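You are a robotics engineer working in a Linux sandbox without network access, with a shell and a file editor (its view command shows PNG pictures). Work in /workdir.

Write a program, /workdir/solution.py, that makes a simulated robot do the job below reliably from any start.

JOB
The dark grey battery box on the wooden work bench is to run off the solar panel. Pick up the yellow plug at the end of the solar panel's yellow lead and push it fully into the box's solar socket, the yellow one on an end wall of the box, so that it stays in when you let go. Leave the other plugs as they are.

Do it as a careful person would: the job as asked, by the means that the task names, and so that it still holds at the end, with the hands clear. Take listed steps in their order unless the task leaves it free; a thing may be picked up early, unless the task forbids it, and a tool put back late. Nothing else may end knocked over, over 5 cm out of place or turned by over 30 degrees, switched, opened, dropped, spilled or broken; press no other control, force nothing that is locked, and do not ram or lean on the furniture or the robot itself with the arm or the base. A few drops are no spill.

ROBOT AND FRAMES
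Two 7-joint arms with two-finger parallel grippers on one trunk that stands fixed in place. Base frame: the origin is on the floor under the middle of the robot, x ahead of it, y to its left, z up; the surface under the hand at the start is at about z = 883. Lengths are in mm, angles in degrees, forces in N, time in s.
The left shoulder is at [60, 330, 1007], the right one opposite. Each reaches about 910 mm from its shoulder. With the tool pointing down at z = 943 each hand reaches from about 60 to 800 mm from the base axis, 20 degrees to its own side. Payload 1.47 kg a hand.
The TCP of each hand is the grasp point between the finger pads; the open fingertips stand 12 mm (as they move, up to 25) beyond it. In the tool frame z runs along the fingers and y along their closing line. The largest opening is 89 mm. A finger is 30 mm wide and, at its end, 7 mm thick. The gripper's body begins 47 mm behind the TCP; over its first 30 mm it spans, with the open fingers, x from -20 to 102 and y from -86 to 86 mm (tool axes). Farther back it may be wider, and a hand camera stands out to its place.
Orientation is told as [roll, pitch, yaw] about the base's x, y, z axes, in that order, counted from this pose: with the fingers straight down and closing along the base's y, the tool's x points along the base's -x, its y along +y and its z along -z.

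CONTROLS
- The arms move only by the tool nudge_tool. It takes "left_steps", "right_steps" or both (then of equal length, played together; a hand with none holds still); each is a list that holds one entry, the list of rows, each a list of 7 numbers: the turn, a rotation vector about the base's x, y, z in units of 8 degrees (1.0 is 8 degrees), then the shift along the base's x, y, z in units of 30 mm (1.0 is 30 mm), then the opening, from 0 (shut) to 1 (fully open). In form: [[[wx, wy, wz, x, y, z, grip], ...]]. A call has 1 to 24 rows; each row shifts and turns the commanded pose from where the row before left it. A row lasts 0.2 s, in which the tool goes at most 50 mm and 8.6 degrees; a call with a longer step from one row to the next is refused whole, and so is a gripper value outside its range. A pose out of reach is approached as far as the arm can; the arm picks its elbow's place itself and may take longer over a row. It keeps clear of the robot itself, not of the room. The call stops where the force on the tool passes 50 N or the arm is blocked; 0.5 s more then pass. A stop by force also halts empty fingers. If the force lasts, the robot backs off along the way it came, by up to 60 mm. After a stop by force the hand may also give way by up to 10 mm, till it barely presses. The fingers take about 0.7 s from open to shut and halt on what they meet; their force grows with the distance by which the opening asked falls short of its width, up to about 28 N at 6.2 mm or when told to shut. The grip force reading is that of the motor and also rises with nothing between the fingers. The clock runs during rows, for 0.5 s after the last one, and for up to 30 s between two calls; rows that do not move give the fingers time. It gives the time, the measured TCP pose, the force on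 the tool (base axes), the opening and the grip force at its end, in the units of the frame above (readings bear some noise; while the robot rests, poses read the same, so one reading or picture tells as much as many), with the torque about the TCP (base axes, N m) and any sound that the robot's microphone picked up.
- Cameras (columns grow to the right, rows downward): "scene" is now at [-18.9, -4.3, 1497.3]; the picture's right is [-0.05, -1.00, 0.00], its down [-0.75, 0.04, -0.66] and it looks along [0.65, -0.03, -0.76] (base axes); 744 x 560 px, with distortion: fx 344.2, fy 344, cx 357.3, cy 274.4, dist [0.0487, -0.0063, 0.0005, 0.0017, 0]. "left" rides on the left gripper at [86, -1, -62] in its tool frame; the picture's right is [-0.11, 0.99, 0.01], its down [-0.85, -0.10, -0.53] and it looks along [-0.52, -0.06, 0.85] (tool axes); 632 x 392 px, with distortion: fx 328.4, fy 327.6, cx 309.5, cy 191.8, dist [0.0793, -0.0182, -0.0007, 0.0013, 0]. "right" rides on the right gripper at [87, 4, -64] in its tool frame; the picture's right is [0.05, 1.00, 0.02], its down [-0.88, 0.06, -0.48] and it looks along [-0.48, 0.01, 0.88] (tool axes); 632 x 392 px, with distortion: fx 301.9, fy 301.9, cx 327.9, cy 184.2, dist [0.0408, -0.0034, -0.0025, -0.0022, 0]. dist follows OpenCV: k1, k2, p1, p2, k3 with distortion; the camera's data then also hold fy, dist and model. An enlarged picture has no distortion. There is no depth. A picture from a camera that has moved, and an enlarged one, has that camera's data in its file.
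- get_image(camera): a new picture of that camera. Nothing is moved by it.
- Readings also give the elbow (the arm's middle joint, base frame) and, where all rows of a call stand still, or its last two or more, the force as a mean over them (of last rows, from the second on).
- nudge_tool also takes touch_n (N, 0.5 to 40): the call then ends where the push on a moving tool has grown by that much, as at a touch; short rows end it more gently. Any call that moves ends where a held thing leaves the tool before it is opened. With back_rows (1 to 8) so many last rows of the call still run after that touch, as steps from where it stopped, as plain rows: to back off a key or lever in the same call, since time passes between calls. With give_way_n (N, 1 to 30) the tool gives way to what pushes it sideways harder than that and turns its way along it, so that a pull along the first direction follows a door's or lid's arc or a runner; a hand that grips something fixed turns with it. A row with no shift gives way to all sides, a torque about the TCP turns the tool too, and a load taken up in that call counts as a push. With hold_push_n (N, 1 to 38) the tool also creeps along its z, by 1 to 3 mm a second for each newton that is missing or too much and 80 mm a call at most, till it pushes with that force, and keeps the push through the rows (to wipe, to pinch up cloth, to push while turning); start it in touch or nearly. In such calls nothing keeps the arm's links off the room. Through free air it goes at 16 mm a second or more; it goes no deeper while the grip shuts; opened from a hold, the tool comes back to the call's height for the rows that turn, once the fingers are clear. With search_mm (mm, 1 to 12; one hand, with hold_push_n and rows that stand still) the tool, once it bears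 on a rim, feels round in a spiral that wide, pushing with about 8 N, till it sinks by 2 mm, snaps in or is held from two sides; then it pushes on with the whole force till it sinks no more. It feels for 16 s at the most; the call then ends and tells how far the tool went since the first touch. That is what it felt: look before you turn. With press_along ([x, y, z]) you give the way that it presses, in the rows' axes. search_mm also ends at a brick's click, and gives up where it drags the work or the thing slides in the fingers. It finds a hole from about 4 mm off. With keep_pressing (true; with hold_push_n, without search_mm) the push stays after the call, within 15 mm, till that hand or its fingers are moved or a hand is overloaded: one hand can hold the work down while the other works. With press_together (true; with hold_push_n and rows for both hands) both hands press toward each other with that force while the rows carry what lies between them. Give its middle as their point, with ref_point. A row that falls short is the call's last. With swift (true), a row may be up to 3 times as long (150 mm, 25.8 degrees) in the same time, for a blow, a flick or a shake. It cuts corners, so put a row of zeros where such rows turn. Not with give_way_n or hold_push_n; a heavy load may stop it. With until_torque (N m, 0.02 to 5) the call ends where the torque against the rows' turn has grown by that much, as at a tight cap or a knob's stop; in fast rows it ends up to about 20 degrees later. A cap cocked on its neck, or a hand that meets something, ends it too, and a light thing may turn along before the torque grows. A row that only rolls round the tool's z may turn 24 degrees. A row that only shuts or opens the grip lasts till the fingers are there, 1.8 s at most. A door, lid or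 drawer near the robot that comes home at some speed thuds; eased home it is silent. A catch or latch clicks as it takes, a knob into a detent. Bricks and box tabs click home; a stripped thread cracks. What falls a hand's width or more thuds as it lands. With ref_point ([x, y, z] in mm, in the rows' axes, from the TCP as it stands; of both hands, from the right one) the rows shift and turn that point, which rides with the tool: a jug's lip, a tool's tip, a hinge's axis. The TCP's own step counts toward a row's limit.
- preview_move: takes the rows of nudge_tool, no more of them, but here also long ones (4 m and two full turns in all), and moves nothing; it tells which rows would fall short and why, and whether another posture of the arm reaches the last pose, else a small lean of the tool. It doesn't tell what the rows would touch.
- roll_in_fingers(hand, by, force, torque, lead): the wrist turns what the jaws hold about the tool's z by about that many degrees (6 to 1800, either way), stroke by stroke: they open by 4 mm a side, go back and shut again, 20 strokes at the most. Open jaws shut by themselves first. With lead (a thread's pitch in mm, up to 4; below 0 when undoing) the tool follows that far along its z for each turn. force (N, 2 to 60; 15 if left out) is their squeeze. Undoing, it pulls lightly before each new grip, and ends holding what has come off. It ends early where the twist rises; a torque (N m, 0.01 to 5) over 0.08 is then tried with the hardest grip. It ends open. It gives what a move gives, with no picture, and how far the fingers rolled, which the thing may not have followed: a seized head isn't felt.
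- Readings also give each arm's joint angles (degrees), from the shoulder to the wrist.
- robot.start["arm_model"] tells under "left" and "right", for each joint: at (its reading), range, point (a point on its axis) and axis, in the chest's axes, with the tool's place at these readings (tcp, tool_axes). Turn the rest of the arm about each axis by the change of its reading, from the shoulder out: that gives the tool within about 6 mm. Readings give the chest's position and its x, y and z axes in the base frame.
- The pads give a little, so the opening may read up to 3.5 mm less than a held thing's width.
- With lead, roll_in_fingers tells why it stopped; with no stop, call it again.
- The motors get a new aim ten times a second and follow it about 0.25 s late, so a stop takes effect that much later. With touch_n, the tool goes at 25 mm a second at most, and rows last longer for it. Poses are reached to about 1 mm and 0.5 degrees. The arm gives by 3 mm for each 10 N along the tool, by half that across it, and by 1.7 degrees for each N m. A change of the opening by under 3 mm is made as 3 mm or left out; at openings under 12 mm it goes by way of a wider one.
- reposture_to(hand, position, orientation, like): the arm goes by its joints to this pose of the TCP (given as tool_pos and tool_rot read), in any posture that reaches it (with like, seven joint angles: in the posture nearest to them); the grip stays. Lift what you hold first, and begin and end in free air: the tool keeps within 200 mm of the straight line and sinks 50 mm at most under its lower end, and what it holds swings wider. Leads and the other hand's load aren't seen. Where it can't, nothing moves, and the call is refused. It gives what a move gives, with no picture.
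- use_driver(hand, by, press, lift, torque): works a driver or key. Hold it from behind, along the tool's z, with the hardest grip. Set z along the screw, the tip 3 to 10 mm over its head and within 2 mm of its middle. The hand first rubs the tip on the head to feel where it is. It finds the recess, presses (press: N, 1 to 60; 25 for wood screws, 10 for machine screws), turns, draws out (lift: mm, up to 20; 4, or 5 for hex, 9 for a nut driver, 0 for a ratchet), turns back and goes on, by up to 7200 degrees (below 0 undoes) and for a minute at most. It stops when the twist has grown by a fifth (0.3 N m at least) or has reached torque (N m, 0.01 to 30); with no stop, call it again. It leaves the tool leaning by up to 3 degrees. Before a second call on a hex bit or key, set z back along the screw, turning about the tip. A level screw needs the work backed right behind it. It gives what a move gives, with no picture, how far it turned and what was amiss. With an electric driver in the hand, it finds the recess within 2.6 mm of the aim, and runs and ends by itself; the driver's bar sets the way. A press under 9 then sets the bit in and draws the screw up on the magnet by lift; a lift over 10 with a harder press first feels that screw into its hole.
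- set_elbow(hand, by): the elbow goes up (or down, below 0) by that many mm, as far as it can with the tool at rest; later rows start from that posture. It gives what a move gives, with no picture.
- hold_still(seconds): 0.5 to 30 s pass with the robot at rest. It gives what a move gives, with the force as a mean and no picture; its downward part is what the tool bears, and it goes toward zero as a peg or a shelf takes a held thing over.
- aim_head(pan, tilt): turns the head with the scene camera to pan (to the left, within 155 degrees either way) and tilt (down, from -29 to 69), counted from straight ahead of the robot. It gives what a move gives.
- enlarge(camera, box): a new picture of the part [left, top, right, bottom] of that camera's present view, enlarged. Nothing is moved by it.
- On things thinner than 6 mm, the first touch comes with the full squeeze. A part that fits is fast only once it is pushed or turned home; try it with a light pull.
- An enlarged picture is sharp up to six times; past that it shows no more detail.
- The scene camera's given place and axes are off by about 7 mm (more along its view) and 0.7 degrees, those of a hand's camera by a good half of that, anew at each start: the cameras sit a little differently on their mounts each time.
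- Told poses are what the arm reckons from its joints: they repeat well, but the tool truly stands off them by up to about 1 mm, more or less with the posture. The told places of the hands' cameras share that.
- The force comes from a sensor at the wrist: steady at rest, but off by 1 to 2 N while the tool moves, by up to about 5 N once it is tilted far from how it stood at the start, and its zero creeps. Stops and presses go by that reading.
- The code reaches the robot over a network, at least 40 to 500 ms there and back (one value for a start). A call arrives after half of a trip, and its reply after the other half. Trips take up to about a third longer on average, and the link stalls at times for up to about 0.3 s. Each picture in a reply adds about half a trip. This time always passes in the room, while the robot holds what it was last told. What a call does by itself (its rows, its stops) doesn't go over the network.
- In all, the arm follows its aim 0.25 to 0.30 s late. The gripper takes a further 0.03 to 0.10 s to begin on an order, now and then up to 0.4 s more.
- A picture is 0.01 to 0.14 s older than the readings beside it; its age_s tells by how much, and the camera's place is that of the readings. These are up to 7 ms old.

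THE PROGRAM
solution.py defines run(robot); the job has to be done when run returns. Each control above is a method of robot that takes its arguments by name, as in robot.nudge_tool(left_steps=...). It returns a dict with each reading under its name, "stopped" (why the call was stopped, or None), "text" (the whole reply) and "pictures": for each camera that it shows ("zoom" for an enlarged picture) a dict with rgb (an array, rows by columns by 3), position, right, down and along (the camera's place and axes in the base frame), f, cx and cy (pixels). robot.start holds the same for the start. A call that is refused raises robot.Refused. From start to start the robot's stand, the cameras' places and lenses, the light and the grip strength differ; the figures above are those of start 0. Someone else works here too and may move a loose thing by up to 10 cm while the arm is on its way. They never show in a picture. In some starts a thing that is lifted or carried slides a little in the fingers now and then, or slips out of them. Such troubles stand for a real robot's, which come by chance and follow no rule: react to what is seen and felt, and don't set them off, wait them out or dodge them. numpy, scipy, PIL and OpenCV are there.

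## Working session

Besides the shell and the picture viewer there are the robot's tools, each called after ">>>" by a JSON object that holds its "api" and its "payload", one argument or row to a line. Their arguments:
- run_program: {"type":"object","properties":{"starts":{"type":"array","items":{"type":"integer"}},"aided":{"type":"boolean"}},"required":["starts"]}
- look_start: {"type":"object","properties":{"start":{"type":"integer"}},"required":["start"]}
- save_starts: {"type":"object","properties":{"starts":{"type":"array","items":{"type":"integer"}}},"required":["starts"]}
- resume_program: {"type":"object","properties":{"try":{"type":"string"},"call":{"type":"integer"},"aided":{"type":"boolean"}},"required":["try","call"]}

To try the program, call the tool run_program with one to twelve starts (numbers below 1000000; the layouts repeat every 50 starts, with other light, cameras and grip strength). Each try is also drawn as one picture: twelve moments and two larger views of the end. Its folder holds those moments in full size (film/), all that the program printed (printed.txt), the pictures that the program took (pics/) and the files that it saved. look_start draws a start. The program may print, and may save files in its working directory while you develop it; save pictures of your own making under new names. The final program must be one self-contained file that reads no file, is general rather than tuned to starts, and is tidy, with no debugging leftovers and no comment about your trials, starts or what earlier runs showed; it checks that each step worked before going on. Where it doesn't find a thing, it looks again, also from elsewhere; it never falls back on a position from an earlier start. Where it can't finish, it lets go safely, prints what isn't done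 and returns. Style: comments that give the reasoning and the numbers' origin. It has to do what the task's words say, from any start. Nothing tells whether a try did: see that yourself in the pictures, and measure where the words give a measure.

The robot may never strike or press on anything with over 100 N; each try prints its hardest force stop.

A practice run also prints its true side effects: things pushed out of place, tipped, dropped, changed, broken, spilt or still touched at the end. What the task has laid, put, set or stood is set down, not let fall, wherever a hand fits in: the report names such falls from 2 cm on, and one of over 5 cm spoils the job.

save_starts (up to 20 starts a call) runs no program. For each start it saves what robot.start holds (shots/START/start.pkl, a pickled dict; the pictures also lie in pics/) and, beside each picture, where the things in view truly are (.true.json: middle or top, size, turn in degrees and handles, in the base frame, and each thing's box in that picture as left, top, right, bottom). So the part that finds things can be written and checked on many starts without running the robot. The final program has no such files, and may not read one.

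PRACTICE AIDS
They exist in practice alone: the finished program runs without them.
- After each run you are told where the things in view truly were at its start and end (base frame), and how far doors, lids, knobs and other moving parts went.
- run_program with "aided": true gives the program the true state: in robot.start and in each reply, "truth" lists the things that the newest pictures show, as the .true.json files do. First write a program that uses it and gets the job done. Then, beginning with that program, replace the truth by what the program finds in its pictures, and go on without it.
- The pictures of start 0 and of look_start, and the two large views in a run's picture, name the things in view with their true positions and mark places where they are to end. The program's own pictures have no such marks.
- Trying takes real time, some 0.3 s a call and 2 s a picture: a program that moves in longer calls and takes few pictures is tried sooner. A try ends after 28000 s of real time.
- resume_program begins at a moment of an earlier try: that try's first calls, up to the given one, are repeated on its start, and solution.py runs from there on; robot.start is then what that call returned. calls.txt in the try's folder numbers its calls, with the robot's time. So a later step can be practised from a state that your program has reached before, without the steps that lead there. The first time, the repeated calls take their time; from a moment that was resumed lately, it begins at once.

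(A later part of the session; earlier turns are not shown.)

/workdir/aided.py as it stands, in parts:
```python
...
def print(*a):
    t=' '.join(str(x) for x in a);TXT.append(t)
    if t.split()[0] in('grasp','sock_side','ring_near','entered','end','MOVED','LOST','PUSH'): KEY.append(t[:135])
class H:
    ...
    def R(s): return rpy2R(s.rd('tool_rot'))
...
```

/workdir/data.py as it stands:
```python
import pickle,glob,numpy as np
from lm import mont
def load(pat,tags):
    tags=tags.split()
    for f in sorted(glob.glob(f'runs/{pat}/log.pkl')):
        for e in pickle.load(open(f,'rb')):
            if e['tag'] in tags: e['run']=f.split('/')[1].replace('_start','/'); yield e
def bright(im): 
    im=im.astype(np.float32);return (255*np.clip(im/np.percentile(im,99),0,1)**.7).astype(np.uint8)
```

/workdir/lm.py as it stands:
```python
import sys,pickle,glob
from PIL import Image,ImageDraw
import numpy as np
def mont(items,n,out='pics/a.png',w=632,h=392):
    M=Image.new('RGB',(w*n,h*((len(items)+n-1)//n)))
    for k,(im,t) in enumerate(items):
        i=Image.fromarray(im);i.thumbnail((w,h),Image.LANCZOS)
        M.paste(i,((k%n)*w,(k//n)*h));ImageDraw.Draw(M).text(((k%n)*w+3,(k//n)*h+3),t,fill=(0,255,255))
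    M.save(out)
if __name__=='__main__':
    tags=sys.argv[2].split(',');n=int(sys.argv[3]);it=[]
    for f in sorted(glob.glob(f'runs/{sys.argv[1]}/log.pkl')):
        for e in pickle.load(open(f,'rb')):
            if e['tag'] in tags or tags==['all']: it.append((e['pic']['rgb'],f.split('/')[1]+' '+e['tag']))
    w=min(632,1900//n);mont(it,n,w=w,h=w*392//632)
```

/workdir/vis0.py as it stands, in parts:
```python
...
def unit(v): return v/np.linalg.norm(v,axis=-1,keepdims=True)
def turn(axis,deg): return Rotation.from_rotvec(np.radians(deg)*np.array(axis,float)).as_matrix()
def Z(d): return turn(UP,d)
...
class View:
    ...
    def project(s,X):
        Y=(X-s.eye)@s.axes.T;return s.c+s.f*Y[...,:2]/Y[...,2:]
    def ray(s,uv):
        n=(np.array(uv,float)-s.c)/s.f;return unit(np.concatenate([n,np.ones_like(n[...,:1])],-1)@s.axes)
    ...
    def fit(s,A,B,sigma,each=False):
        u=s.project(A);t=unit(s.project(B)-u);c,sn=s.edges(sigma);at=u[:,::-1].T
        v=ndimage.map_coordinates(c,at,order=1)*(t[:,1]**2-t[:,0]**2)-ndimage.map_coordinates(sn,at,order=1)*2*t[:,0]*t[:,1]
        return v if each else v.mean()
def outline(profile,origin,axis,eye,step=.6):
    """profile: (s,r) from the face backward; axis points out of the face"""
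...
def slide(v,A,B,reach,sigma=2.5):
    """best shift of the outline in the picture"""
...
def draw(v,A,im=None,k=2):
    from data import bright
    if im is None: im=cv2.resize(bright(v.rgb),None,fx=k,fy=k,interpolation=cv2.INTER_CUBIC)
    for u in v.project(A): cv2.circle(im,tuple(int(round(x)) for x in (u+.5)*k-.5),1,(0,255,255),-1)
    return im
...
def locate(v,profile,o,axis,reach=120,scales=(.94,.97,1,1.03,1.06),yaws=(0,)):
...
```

View /workdir/pics/a.png

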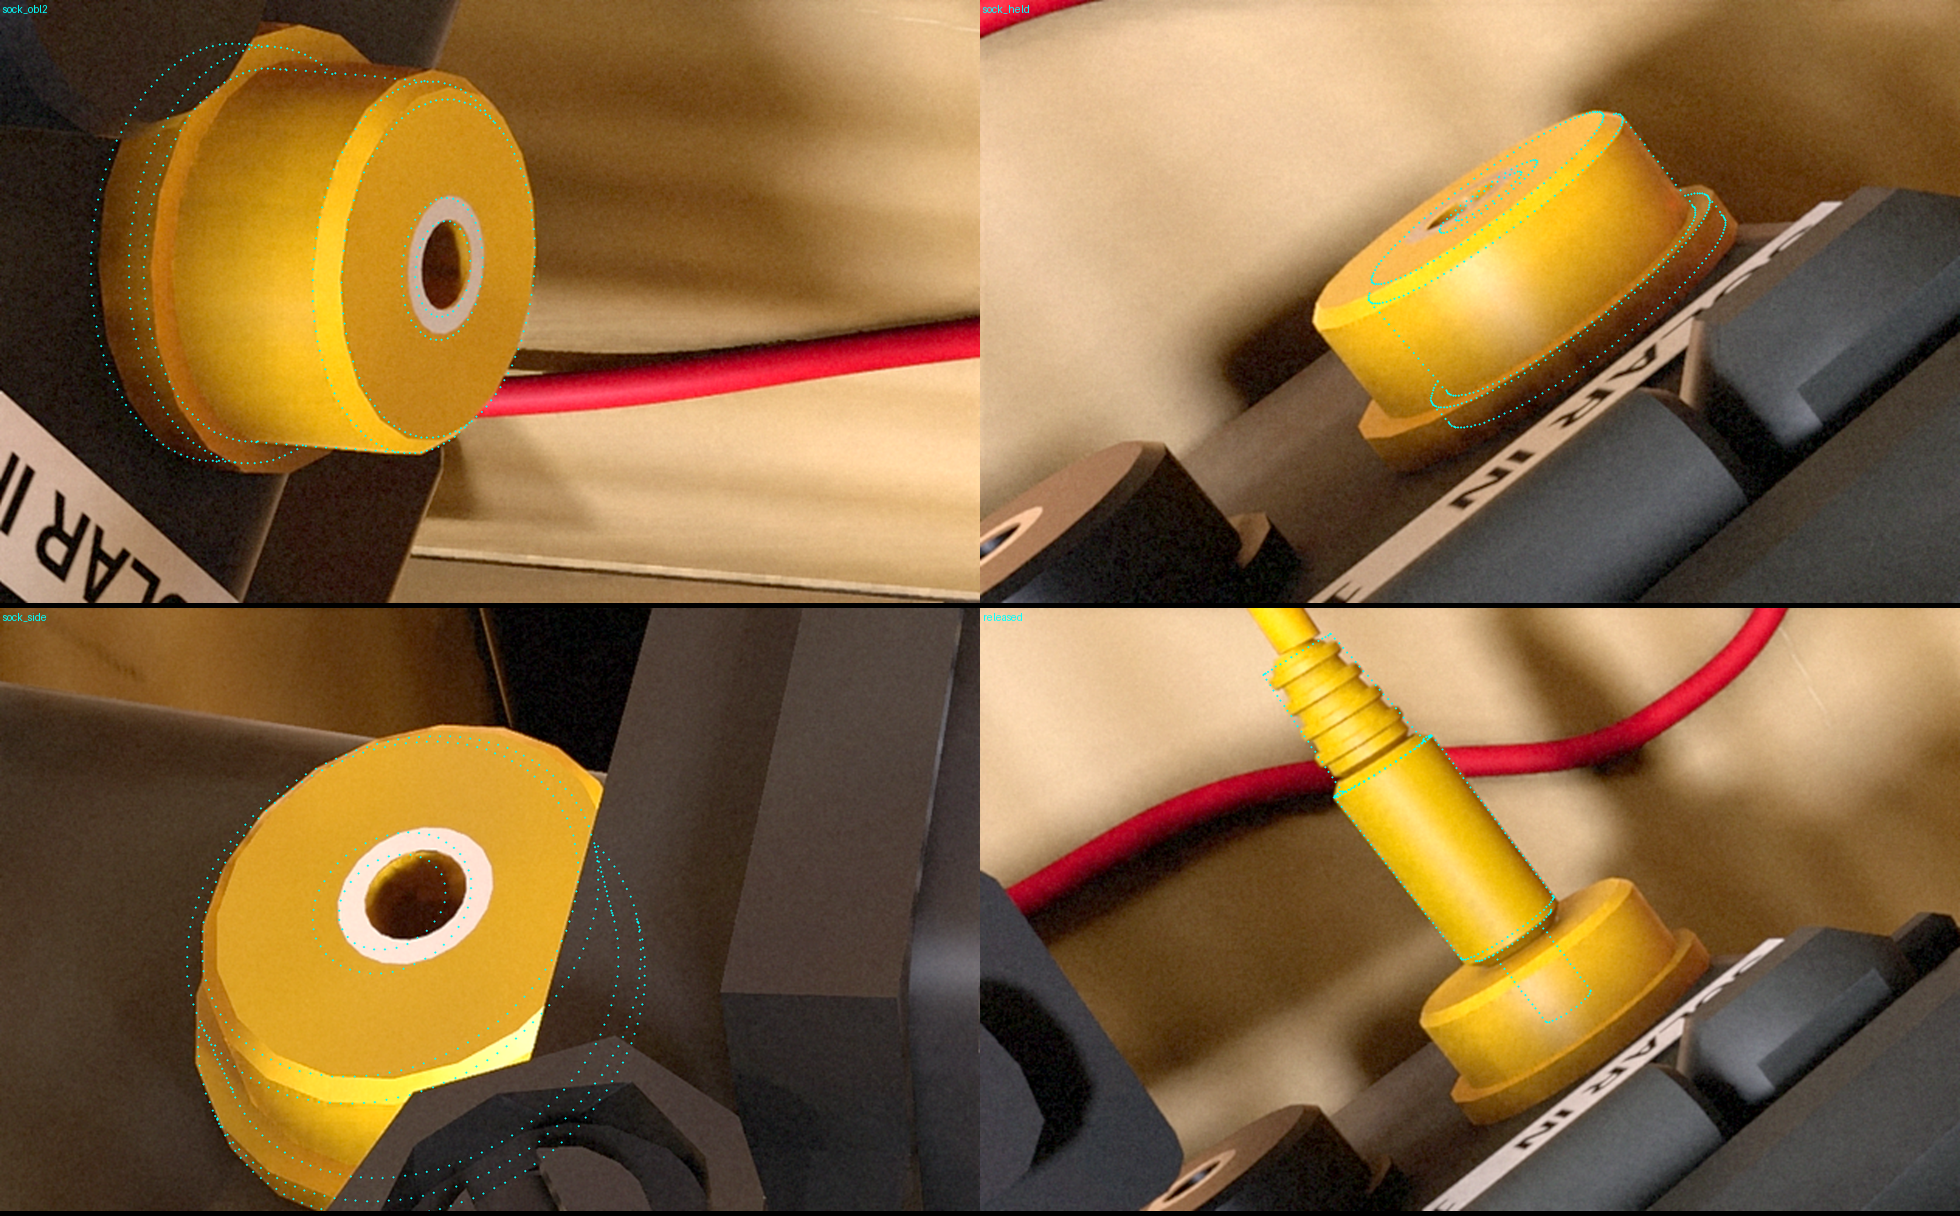

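```bash
cd /workdir && time python - <<'E'
from vis0 import *
from data import *
def prof(x): return [(0,x[0]),(0,x[1]),(0,x[2]),(x[3],x[4]),(x[5],x[4]),(x[5],x[6]),(x[7],x[6])]
x=np.array([2.9,4.3,11.2,1.2,12.4,9,14,12])
E=list(load('01[27]*','sock_obl sock_obl2 sock_held sock_side'))
E=[e for e in E if e['run'] not in('017/1','017/2','017/4')]
V=[View(e['pic']) for e in E]
for it in range(2):
    P=[]
    for e,v in zip(E,V):
        t=e['T']['battery box solar socket'];n=Z(t['yaw'])[:,1];S=t['centre']+6*n
        sc,p,a=locate(v,prof(x),S,n);P.append((p,a))
        if it: print(e['run'],e['tag'],'%.2f'%sc,np.round(v.axes@(p-S),1),np.round(p-S,1),'%.1f'%(np.degrees(np.arctan2(a[1],a[0]))-90-t['yaw']))
    for i in range(8):
        ds=np.arange(-.6,.61,.1);sc=[]
        for d in ds:
            y=x.copy();y[i]+=d;sc.append(np.mean([v.fit(*outline(prof(y),p,a,v.eye,1.5),1.3) for v,(p,a) in zip(V,P)]))
        x[i]+=ds[np.argmax(sc)]
    print(x)
E
```

```text
[ 2.8  4.5 11.3  1.1 12.2  9.1 14.  11.9]
012/1 sock_obl 1.07 [ 6.2 -0.2 -0.9] [-1.2  6.1  0.4] -0.1
012/1 sock_obl2 1.22 [ 6.  -0.5  0.5] [-0.2  6.  -0.6] -0.1
012/1 sock_held 1.08 [ 0.9  2.1 -4.9] [-3.2 -1.   4.3] -0.1
012/1 sock_side 1.09 [ 5.  -1.6 -0.3] [1.7 1.5 4.8] -0.3
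012/2 sock_obl 1.11 [ 0.  -2.1 -5.5] [-5.8 -0.2  0.9] -0.3
012/2 sock_obl2 1.17 [-0.4 -2.1 -4.6] [-5.  -0.6  0.4] -0.2
012/2 sock_held 1.08 [ 1.  -7.2 -4.1] [3.5 6.4 4.1] 0.1
012/2 sock_side 1.00 [-2.6 -3.  -5.9] [-1.6  6.4 -2.6] -0.9
012/3 sock_obl 1.05 [  2.6   2.5 -12.7] [-8.4  2.2 10. ] -0.2
012/3 sock_obl2 0.87 [  2.2   2.2 -10.7] [-6.9  1.8  8.5] -0.2
012/3 sock_held 1.09 [ 4.3  0.5 -4.6] [-0.5 -1.4  6.1] -0.4
012/3 sock_side 0.89 [ -0.8   1.1 -13.5] [-10.4   8.6   0.8] -0.2
012/4 sock_obl 1.28 [ 5.3 -0.9 -2.4] [-2.6  5.2  1. ] -0.1
012/4 sock_obl2 1.37 [ 4.9 -0.8 -0.5] [-1.   4.9 -0. ] -0.1
012/4 sock_held 1.07 [ 1.6  0.4 -4.8] [-1.4  0.8  4.8] -0.5
012/4 sock_side 1.23 [ 2.2 -1.7 -1.8] [-0.1  2.5  2.2] -0.5
012/5 sock_obl 1.14 [ 3.  -0.6  2. ] [ 1.5  3.1 -1.3] 0.5
012/5 sock_obl2 1.29 [ 2.2 -0.6  3.5] [ 2.7  2.3 -2.2] 0.5
012/5 sock_held 1.24 [ 0.9 -0.3 -1.5] [0.  0.3 1.8] 0.4
012/5 sock_side 0.85 [ 0.2 -1.7  1. ] [1.9 0.4 0.1] -0.3
012/6 sock_obl 1.21 [  4.1  -0.7 -15.9] [-13.3   3.6   9. ] 0.0
012/6 sock_obl2 0.55 [  4.7  -0.3 -14.7] [-12.1   4.2   8.6] -5.4
012/6 sock_held 1.11 [-1.7 -0.7  4.7] [ 1.8 -0.2 -4.7] 0.2
012/6 sock_side 0.64 [  3.1  -2.6 -14.6] [-8.8 11.7  4.1] -0.7
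017/8 sock_obl 1.24 [  2.5   3.4 -10.5] [-6.1  1.7  9.4] -0.1
017/8 sock_obl2 1.15 [ 2.   3.5 -8.7] [-4.7  1.2  8.3] -0.1
017/8 sock_held 1.18 [ 3.  -1.8 -0.6] [ 2.7 -0.2  2.4] 0.3
017/8 sock_side 0.78 [-0.5  1.3 -9. ] [-8.5  3.4  0.3] 0.9
[ 2.8  4.4 11.3  1.1 12.2  9.  14.1 11.8]
real	0m11.944s
user	0m11.845s
sys	0m0.486s
```

```bash
cd /workdir && cat > t1.py <<'E'
from vis0 import *
from data import *
def fingers(op,x):
    g=op/2;segs=[]
    tz,w,kx,kz,kw,pz=x
    for s in(1,-1):
        for a,b in [((14,2.5,tz),(14,w-.3,tz)),((15,w,tz-3),(15,w,kz+2)),((kx,w+1,kz),(kx,kw-.3,kz)),((kx+2,kw,kz-6),(kx+2,kw,-5)),((10,0,pz),(-12,0,pz))]:
            segs.append([(p[0],s*(g+p[1]),p[2]) for p in(a,b)])
    A=[];B=[]
    for a,b in np.array(segs,float):
        q=np.linspace(a,b,14);A.append(q);B.append(q+.1*unit(b-a))
    return np.vstack(A),np.vstack(B)
if __name__=='__main__':
    it=[]
    for e in list(load('012_start[2345]','fingers'))[1:]:
        v=View(e['pic']);p,R=e['L'];print(R.T@(v.eye-p),e['op'],v.f)
        A,B=fingers(e['op'][0],[24,7,8,18,13,24.5])
        it.append((draw(v,p+A@R.T),e['run']))
    mont(it,2,w=980,h=608)
E
python t1.py
```

```text
[ 93.01726783   0.68028466 -63.80043181] (18.4, 0.0) 939.5
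[ 89.07175158  -5.69081061 -68.63882098] (18.8, 0.0) 911.3
[ 95.81760011   1.30681678 -69.05598989] (19.4, 0.0) 968.3
[ 86.00044302   3.96864561 -63.06959373] (18.4, 0.0) 902.5
```

View /workdir/pics/a.png

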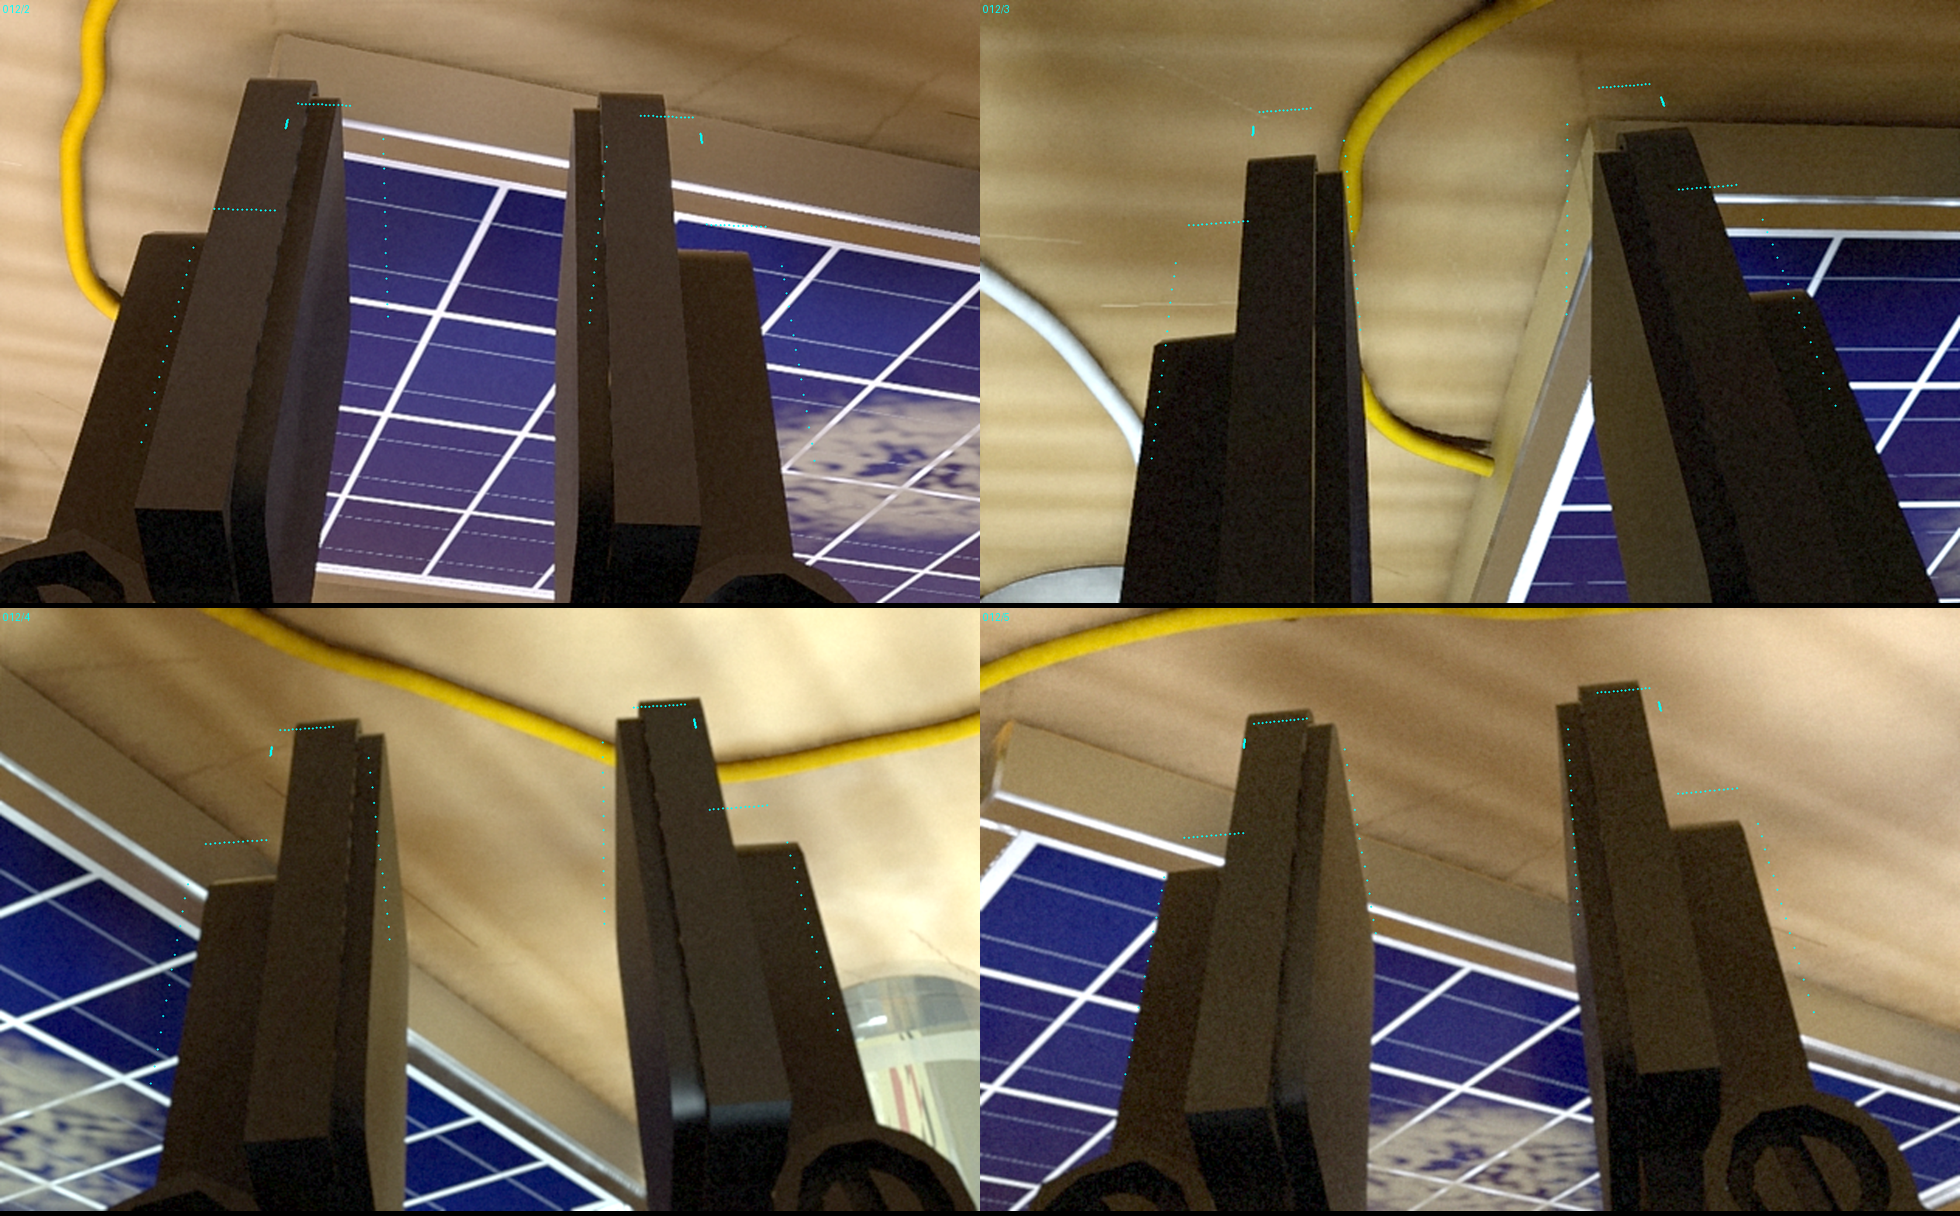

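```bash
cd /workdir && cat > t1.py <<'E'
from vis0 import *
from data import *
def fingers(op,x):
    g=op/2;segs=[]
    tz,w,kx,kz,kw,iy,kx2=x
    for s in(1,-1):
        for a,b in [((14,2.5,tz),(14,w-.5,tz)),((15,w,21),(15,w,11)),((kx,w+1.5,kz),(kx,kw-.8,kz)),((kx2,kw,kz-5),(kx2,kw,-5)),((10,iy,24),(-12,iy,24))]:
            segs.append([(p[0],s*(g+p[1]),p[2]) for p in(a,b)])
    A=[];B=[]
    for a,b in np.array(segs,float):
        q=np.linspace(a,b,14);A.append(q);B.append(q+.1*unit(b-a))
    return np.vstack(A),np.vstack(B)
def calib(v,p,R,op,x):
    A,B=fingers(op,x);A=A@R.T;B=B@R.T;c=R@[10,0,18];A-=c;B-=c;o=p+c;best=[]
    for k in np.arange(.76,1.25,.015):
        q=v.eye+(o-v.eye)*k;sc,d=slide(v,A+q,B+q,110)
        best.append((sc,v.eye+v.ray(v.project(q)+d)*np.linalg.norm(q-v.eye)))
    sc,q=max(best,key=lambda b:b[0])
    for sigma in(2.5,1.3):
        M=np.array([v.axes[0]*.2,v.axes[1]*.2,unit(q-v.eye)])
        res=optimize.minimize(lambda x:-v.fit(A+q+x@M,B+q+x@M,sigma),np.zeros(3),method='Nelder-Mead',options=dict(initial_simplex=np.vstack([np.zeros(3),np.eye(3)]),xatol=.03,fatol=1e-3))
        q=q+res.x@M
    return -res.fun,R.T@(o-q)
SOCKET=[(0,2.85),(0,4.55),(0,11.5),(1.1,12.45),(9.2,12.45),(9.2,14.35),(12.1,14.35)]
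if __name__=='__main__':
    x=np.array([24,7,6,15,13,0,9.])
    E=list(load('01[27]*','fingers'));V=[View(e['pic']) for e in E]
    for it in range(3):
        O=[calib(v,*e['L'],e['op'][0],x) for e,v in zip(E,V)]
        if it==2: break
        for i in(3,4,5,6,2,1,4,6):
            ds=np.arange(-1.5,1.51,.1);sc=[]
            for d in ds:
                y=x.copy();y[i]+=d;sc.append(np.mean([v.fit(*[e['L'][0]+(q-o[1])@e['L'][1].T for q in fingers(e['op'][0],y)],1.3) for e,v,o in zip(E,V,O)]))
            x[i]+=ds[np.argmax(sc)]
        print(x)
    off={}
    for e,o in zip(E,O): print(e['run'],e['op'][0],'%.2f'%o[0],np.round(o[1],1));off[e['run']]=o[1]
    for e in load('01[27]*','sock_obl sock_obl2 sock_side'):
        if e['run'] in('017/1','017/2','017/4'): continue
        v=View(e['pic'],e['L'][1]@off[e['run']]);t=e['T']['battery box solar socket'];n=Z(t['yaw'])[:,1];S=t['centre']+6*n
        sc,p,a=locate(v,SOCKET,S,n);print(e['run'],e['tag'],'%.2f'%sc,np.round(v.axes@(p-S),1),np.round(p-S,1))
E
python t1.py
```

```text
[2.40000000e+01 6.80000000e+00 6.00000000e+00 1.50000000e+01
 1.32000000e+01 1.33226763e-15 8.80000000e+00]
[2.40000000e+01 6.80000000e+00 6.00000000e+00 1.50000000e+01
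 1.32000000e+01 2.66453526e-15 8.80000000e+00]
012/1 18.9 1.96 [ 0.5 -3.9 -1.1]
012/1 19.2 1.81 [ 0.1 -3.6 -1. ]
012/2 18.7 1.94 [-3.1  3.2  1.7]
012/2 18.4 1.56 [-3.6  3.1  1.3]
012/3 18.8 1.56 [-4.3 -0.1 10.6]
012/4 19.4 1.61 [ 0.8 -1.3 -1.5]
012/5 18.4 1.59 [ 1.7  0.8 -3.2]
012/6 18.8 1.22 [-6.8 -0.5 10.3]
017/1 18.9 1.93 [ 0.7 -3.5 -1.5]
017/1 18.3 1.85 [-0.3 -3.8 -1.4]
017/2 18.7 1.95 [-3.4  2.7  1.5]
017/2 18.4 1.57 [-3.6  3.2  2. ]
017/4 19.4 1.63 [ 0.5 -1.7 -1.5]
017/8 18.9 1.55 [-1.1  2.   8.2]
012/1 sock_obl 1.12 [-0.2  0.7  3. ] [ 2.8 -0.1 -1.3]
012/1 sock_obl2 1.28 [-0.1  0.3  2.9] [ 2.4  0.  -1.6]
012/1 sock_side 1.14 [0.3 0.4 2.4] [ 1.5 -1.9  0.1]
012/2 sock_obl 1.15 [ 0.1 -0.2  2.8] [ 2.4  0.2 -1.5]
012/2 sock_obl2 1.23 [ 0.  -0.1  2.5] [ 2.2  0.1 -1.3]
012/2 sock_side 1.04 [-1.   0.4  1.3] [ 0.3 -1.3 -1. ]
012/3 sock_obl 1.09 [-0.5  2.6  3.8] [ 4.6 -0.6 -0.4]
012/3 sock_obl2 0.90 [-0.4  2.1  3.9] [ 4.3 -0.4 -0.9]
012/3 sock_side 0.93 [-2.   2.   1.3] [-0.7 -2.3 -2.1]
012/4 sock_obl 1.31 [ 1.2 -0.3  1. ] [ 0.6  1.3 -0.7]
012/4 sock_obl2 1.42 [ 1.1 -0.3  1.4] [ 1.   1.2 -0.9]
012/4 sock_side 1.26 [-0.1  0.1  0.4] [ 0.2 -0.3 -0.2]
012/5 sock_obl 1.17 [ 1.2 -0.1  3.4] [ 2.9  1.3 -1.8]
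012/5 sock_obl2 1.34 [ 0.5 -0.1  3.5] [ 2.9  0.5 -1.9]
012/5 sock_side 0.86 [ 0.1 -0.1  1.2] [ 0.9 -0.8 -0. ]
012/6 sock_obl 1.24 [0.5 0.8 0.6] [0.9 0.6 0.2]
012/6 sock_obl2 1.17 [0.7 0.6 0.7] [0.8 0.7 0.1]
012/6 sock_side 0.65 [0.9 0.2 1.1] [ 0.8 -0.8  0.8]
017/8 sock_obl 1.30 [1.  1.6 2.3] [ 2.8  0.9 -0.1]
017/8 sock_obl2 1.19 [0.8 1.5 2.6] [ 3.   0.7 -0.3]
017/8 sock_side 0.80 [-0.2  0.5  2.2] [ 1.6 -1.5 -0.4]
```

```bash
cd /workdir && cat > t2.py <<'E'
from t1 import *
FX=[24,6.8,6,15,13.2,0,8.8]
def prof(x):
    rb,sb,rc,sc,r,se,r1,s1,r2,s2=x
    return [(0,rb),(sb,rb),(sb,rc),(sc,r),(se,r),(se+.6,4.4),(s1,r1),(s2,r2),(s2+.8,2.3)]
if __name__=='__main__':
  off={e['run']:calib(View(e['pic']),*e['L'],e['op'][0],FX)[1] for e in load('01[27]*','fingers')}
  x=np.array([2.75,9.5,4.5,10.5,5.5,31,4.8,33,3.7,43.5])
  E=list(load('01[27]*','plug_low plug_high_z'));V=[View(e['pic'],e['L'][1]@off[e['run']]) for e in E]
  E2=[e for e in load('01[127]*','released') if e['run'] in('011/0','012/5','012/6','017/2','017/4')]
  for it in range(3):
    P=[]
    for e,v in zip(E,V):
        t=e['T']['solar panel plug'];n=Z(t['yaw'])[:,1];S=t['centre']+22.5*n
        sc,p,a=locate(v,prof(x),S,n,yaws=(-3,0,3));P.append((p,a))
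        d=p-v.eye;pz=v.eye+d*(S[2]-v.eye[2])/d[2]
        if it==2: print(e['run'],e['tag'],'%.2f'%sc,np.round(e['L'][1].T@(p-S),1),np.round(e['L'][1].T@(pz-S),1),'%.1f'%(np.degrees(np.arctan2(a[1],a[0]))-90-t['yaw']),'flip' if n@e['L'][1][:,0]>0 else '')
    if it==2: break
    for i in range(10):
        ds=np.arange(-.9,.91,.15);sc=[]
        for d in ds:
            y=x.copy();y[i]+=d;sc.append(np.mean([v.fit(*outline(prof(y),p,a,v.eye,1.),1.3) for v,(p,a) in zip(V,P)]))
        x[i]+=ds[np.argmax(sc)]
    print(np.round(x,2))
  mont([(draw(V[i],outline(prof(x),*P[i],V[i].eye)[0])[:,300:1000],E[i]['run']) for i in(1,3,9,27)],4,w=490,h=550)
E
python t2.py
```

```text
[ 2.6   9.2   4.35 10.5   5.5  31.6   4.8  33.    3.7  43.5 ]
[ 2.6   9.2   4.35 10.5   5.5  31.6   4.8  33.    3.7  43.5 ]
012/1 plug_high_z 1.15 [-2.1 -0.1  3.4] [-0.9 -0.1  0. ] 0.2 flip
012/1 plug_low 1.22 [-2.2  0.3  2.5] [-0.7  0.3 -0. ] 0.1 flip
012/1 plug_high_z 1.05 [-3.4  0.3  5.6] [-0.5  0.3  0.1] 0.1 
012/1 plug_low 0.96 [-1.9  0.4  2.2] [ 0.3  0.4 -0.1] -0.1 
012/2 plug_high_z 1.18 [-3.4  0.1  3.2] [-2.3  0.1 -0. ] 0.1 flip
012/2 plug_low 1.31 [-3.4 -0.3  2.6] [-1.8 -0.2  0. ] 0.1 flip
012/2 plug_high_z 1.16 [-3.6  0.2  6. ] [-0.5  0.3  0.1] 0.6 
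012/2 plug_low 0.99 [-2.2  0.   2.2] [-0.1  0.1  0. ] 0.3 
012/3 plug_high_z 1.06 [-4.3  0.4  4.2] [-2.5  0.2  0.5] 0.6 
012/3 plug_low 0.94 [-2.7  0.3  1.7] [-1.3  0.2  0.3] 0.4 
012/4 plug_high_z 1.01 [-2.4  0.8  4.9] [ 0.2  0.8 -0. ] -0.2 
012/4 plug_low 0.91 [-1.9  0.6  3. ] [ 1.2  0.6 -0.3] -0.3 
012/5 plug_high_z 1.05 [-3.   0.3  4.4] [-0.9  0.4  0.2] 0.3 
012/5 plug_low 0.96 [-1.6  0.1  1.8] [ 0.1  0.2 -0. ] 0.4 
012/6 plug_high_z 0.97 [-3.   0.2  2.9] [-1.7  0.2  0.4] -0.2 
012/6 plug_low 0.87 [-2.4 -0.2  1.4] [-1.3 -0.2  0.3] 0.2 
017/1 plug_high_z 1.14 [-2.6 -0.5  2.7] [-1.6 -0.5  0. ] 0.1 flip
017/1 plug_low 1.23 [-3.  -0.3  2.4] [-1.6 -0.3  0. ] 0.2 flip
017/1 plug_high_z 1.08 [-3.8  0.5  4.9] [-0.9  0.5  0.1] 0.6 
017/1 plug_low 0.90 [-2.9  0.2  1.8] [-1.   0.2  0.1] 0.7 
017/2 plug_high_z 1.18 [-3.1  0.2  3.6] [-1.9  0.2  0. ] 0.1 flip
017/2 plug_low 1.32 [-3.4 -0.   3.2] [-1.5  0.1 -0. ] 0.1 flip
017/2 plug_high_z 1.11 [-3.5  0.5  6. ] [ 0.   0.6 -0. ] -0.8 
017/2 plug_low 1.02 [-2.4  0.2  2.9] [ 0.7  0.3 -0.1] -0.6 
017/4 plug_high_z 1.00 [-2.8  0.4  4.4] [-0.1  0.4  0. ] -0.2 
017/4 plug_low 0.91 [-3.3  0.3  3.5] [ 0.3  0.3 -0. ] -0.3 
017/8 plug_high_z 1.10 [-4.1  0.3  3.5] [-2.   0.4  0.2] -0.3 
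017/8 plug_low 0.85 [-5.3  0.6  3.8] [-1.1  0.8  0.1] 0.0 
```

View /workdir/pics/a.png

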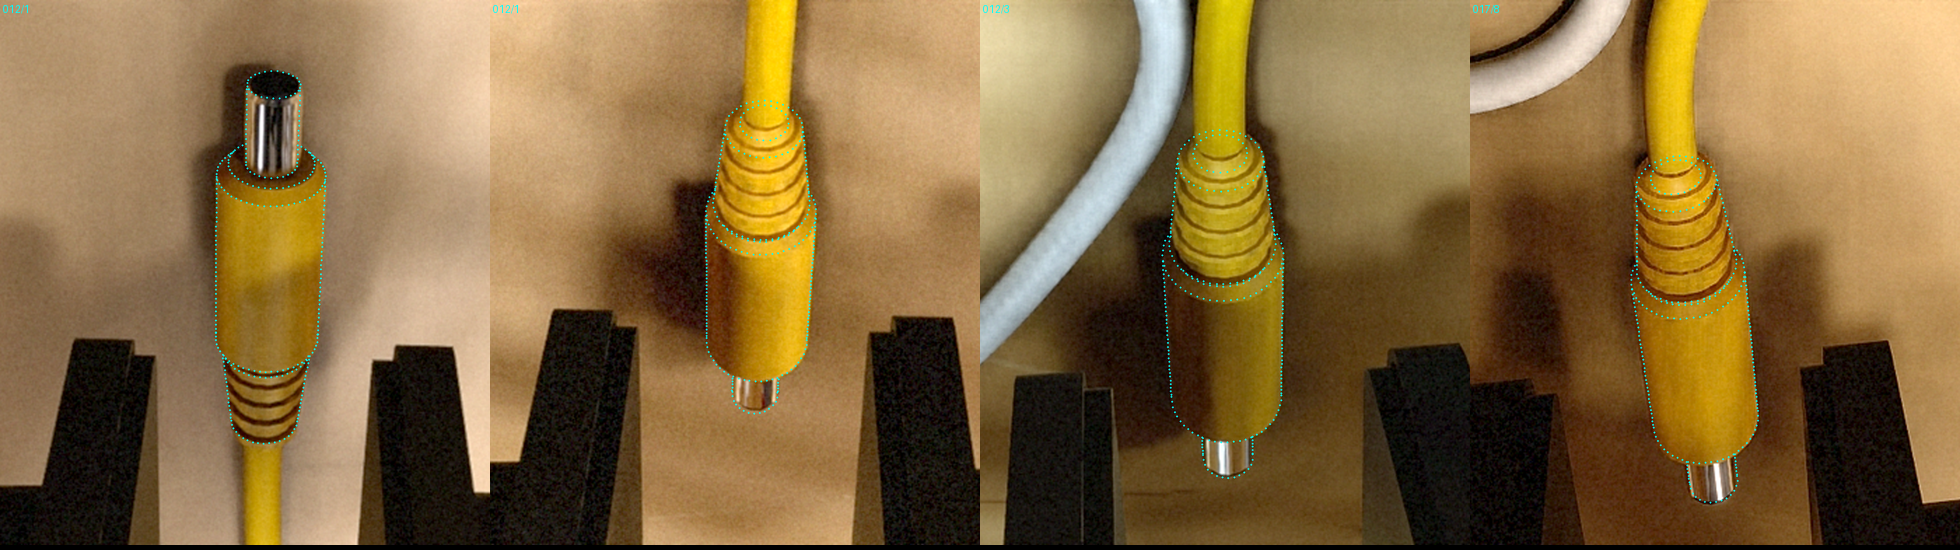

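```bash
cd /workdir && cat > t3.py <<'E'
from t2 import *
PLUG=[(0,2.55),(9,2.55),(9,4.25),(10.3,5.4),(31,5.4),(31.6,4.3),(32.3,4.7),(42.6,3.6),(43.4,2.3)]
NOSE=PLUG[:4]+[(20,5.4)]
def nm(f,n): 
    r=optimize.minimize(f,np.zeros(n),method='Nelder-Mead',options=dict(initial_simplex=np.vstack([np.zeros(n),np.eye(n)]),xatol=.03,fatol=1e-3));return -r.fun,r.x
def held(v,p,R,tip):
    def model(t,ang):
        a=R@turn([0,1,0],ang)@[-1,0,0];A,B=outline(NOSE,p+R@t,a,v.eye,.3)
        Q=(A-p)@R;e=(v.eye-p)@R;k=(np.sign(e[1])*12.3-Q[:,1])/(e[1]-Q[:,1]);ok=(Q[:,0]+k*(e[0]-Q[:,0])<-15)&(Q[:,0]<-15)
        return A[ok],B[ok]
    best=[]
    for ang in np.arange(-13,24,3):
        sc,d=slide(v,*model(tip,ang),60,1.5);r=R.T@v.ray(v.project(p+R@tip)+d);e=(v.eye-p)@R
        best.append((sc,e-r*e[1]/r[1],ang))
    sc,t,ang=max(best,key=lambda b:b[0])
    A,B=model(t,ang);o=p+R@t
    def f(x): M=turn(R[:,1],x[2]);q=o+R@[x[0]*.2,0,x[1]*.2];return -v.fit((A-o)@M.T+q,(B-o)@M.T+q,1.)
    sc,x=nm(f,3);t=t+[x[0]*.2,0,x[1]*.2]
    return sc,t,ang+x[2],model(t,ang+x[2])[0]
if __name__=='__main__':
  off={e['run']:calib(View(e['pic']),*e['L'],e['op'][0],FX)[1] for e in load('01[27]*','fingers')}
  it=[]
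  for run in('012_start1','012_start2','012_start4','012_start5','012_start6','017_start1','017_start2','017_start4'):
    E={e['tag']:e for e in load(run,'sock_held sock_side ring ring_plug pair_far pair')};e=E['ring'];o=off[e['run']]
    t=e['T']['battery box solar socket'];n=Z(t['yaw'])[:,1];S=t['centre']+6*n;p,R=e['L']
    v=View(e['pic'],R@o);sc,Sl,_=locate(v,SOCKET[:2],S,n)
    e2=E['sock_side'];v2=View(e2['pic'],e2['L'][1]@o);sc2,S2,_=locate(v2,SOCKET,S,n)
    A=0;b=0
    for w,q in((v,Sl),(v2,S2)): d=unit(q-w.eye);M=np.eye(3)-np.outer(d,d);A=A+M;b=b+M@q
    St=np.linalg.solve(A,b)
    print(run,'ring %.2f %.2f'%(sc,sc2),np.round(Sl-St,1),np.round(S2-St,1),np.round(St-S,1))
    _,Sr,nr=locate(View(E['sock_held']['pic']),SOCKET,S,n)
    for tag in('pair_far','pair'):
        if tag=='pair' and run in('012_start1','012_start2','017_start1'): continue
        e=E[tag];p,R=e['L'];vr=View(e['pic'],St-Sr)
        sc,tip,ang,A=held(vr,p,R,np.array([-28,0,25.]))
        c=p+R@(tip-22.5*turn([0,1,0],ang)@[-1,0,0])
        print('    ',tag,'%.2f'%sc,np.round(tip,1),'%.1f'%ang,'rel err',np.round(c-St-(e['T']['solar panel plug']['centre']-S),1))
        u=(vr.project(p+R@tip)*3).astype(int);it.append((draw(vr,A[::2],k=3)[u[1]-290:u[1]+90,u[0]-270:u[0]+110],run))
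    e=E['ring_plug'];p,R=e['L'];vl=View(e['pic'],R@o)
    sc,q,a=locate(vl,PLUG,p+R@tip,R@turn([0,1,0],12 if '012' in run else 5)@[-1,0,0],reach=20,scales=(1,))
    print('     left %.2f'%sc,np.round(R.T@(q-p),1),np.round(np.degrees(np.arcsin(R.T@a))[1:],1),'fingers',np.round(calib(View(e['pic']),p,R,e['op'][0],FX)[1]-o,1))
    u=(vl.project(p+R@tip)*2).astype(int)
    if len(it)<20: it.append((draw(vl,outline(PLUG,q,a,vl.eye,1)[0],k=2)[max(0,u[1]-450):u[1]+60,u[0]-250:u[0]+250],run))
  mont(it,5,w=380,h=380)
E
python t3.py
```

```text
012_start1 ring 1.88 1.14 [ 0.3 -0.4 -0. ] [-0.2  0.2  0.1] [ 1.7 -2.1  0. ]
     pair_far 0.72 [-25.8   0.   15.5] 0.8 rel err [-10.6   5.3   1.2]
     left 0.46 [-26.7  -0.5  17.2] [ 0.1 12.8] fingers [ 1.9 -0.1 -3.5]
012_start2 ring 1.90 1.04 [ 0.3 -1.4 -0.1] [ 0.2 -0.1 -0. ] [ 0.2 -1.3 -0.9]
     pair_far 0.75 [-26.4   0.   23.2] 9.0 rel err [-4.1  3.3  1.4]
     left 0.76 [-34.6  -0.8  33.9] [-0.6  8.6] fingers [ 3.3  0.4 -2.6]
012_start4 ring 1.90 1.26 [-0.1  0.2  0. ] [-0.4  0.7  0.2] [ 0.6 -1.  -0.4]
     pair_far 0.86 [-28.8   0.   30. ] 13.1 rel err [ 0.1 -0.5 -0.3]
     pair 0.73 [-29.    0.   29.4] 12.3 rel err [ 0.5 -0.3 -0.6]
     left 0.66 [-31.5   0.3  31.4] [-0.2 11. ] fingers [ 0.8 -0.2 -0.7]
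012_start5 ring 1.82 0.86 [ 0.1 -0.8 -0.1] [-0.2  1.1  0.4] [ 1.1 -1.9 -0.4]
     pair_far 0.77 [-28.8   0.   31. ] 13.8 rel err [-0.1 -0.7 -0.1]
     pair 0.90 [-29.1   0.   31.3] 13.8 rel err [ 0.4 -0.5  0.1]
     left 0.69 [-32.1  -0.8  34.9] [-0.2 11.1] fingers [ 1.1  0.4 -1.8]
012_start6 ring 1.82 0.65 [ 0.1 -0.5 -0. ] [ 0.2 -0.4 -0.2] [ 0.6 -0.4  1. ]
     pair_far 0.60 [-32.8   0.   18.3] -5.4 rel err [-5.  -3.7  0.3]
     pair 0.89 [-28.3   0.   29.5] 12.9 rel err [ 0.3 -0.9  0.4]
     left 0.76 [-30.4   0.1  32.7] [-0.1 11.5] fingers [ 1.5 -0.2 -1.5]
017_start1 ring 1.11 0.72 [ 0.8 -1.7 -0.2] [ 0.6 -1.5 -0.5] [ 0.6 -0.9  0.2]
     pair_far 0.70 [-28.6  -0.   23.9] 5.8 rel err [-0.3  0.2 -0.4]
     left 0.52 [-29.   -0.4  24. ] [0.1 5.5] fingers [ 2.2  0.2 -2.1]
017_start2 ring 1.83 0.87 [ 0.7 -2.2 -0.2] [ 0.4 -0.5 -0.2] [ 0.4 -0.3 -0.5]
     pair_far 0.64 [-26.    0.   19.9] 3.1 rel err [-2.9  3.1  0.9]
     pair 0.75 [-29.8   0.   24.4] 5.5 rel err [-0.6 -0.9 -0.9]
     left 0.56 [-35.7  -0.7  27.8] [-0.5  2.3] fingers [ 2.5  0.2 -2.1]
017_start4 ring 1.90 1.14 [-0.6  0.7  0.1] [-0.5  1.   0.4] [ 0.3 -1.2 -1.1]
     pair_far 0.74 [-30.5   0.   24.1] 5.4 rel err [ 0.  -0.9 -0.7]
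     pair 0.72 [-30.    0.   24.4] 5.2 rel err [ 0.2 -0.2 -0.7]
     left 0.52 [-32.1  -0.1  26.2] [-0.   4.8] fingers [ 1.7  0.  -0.9]
```

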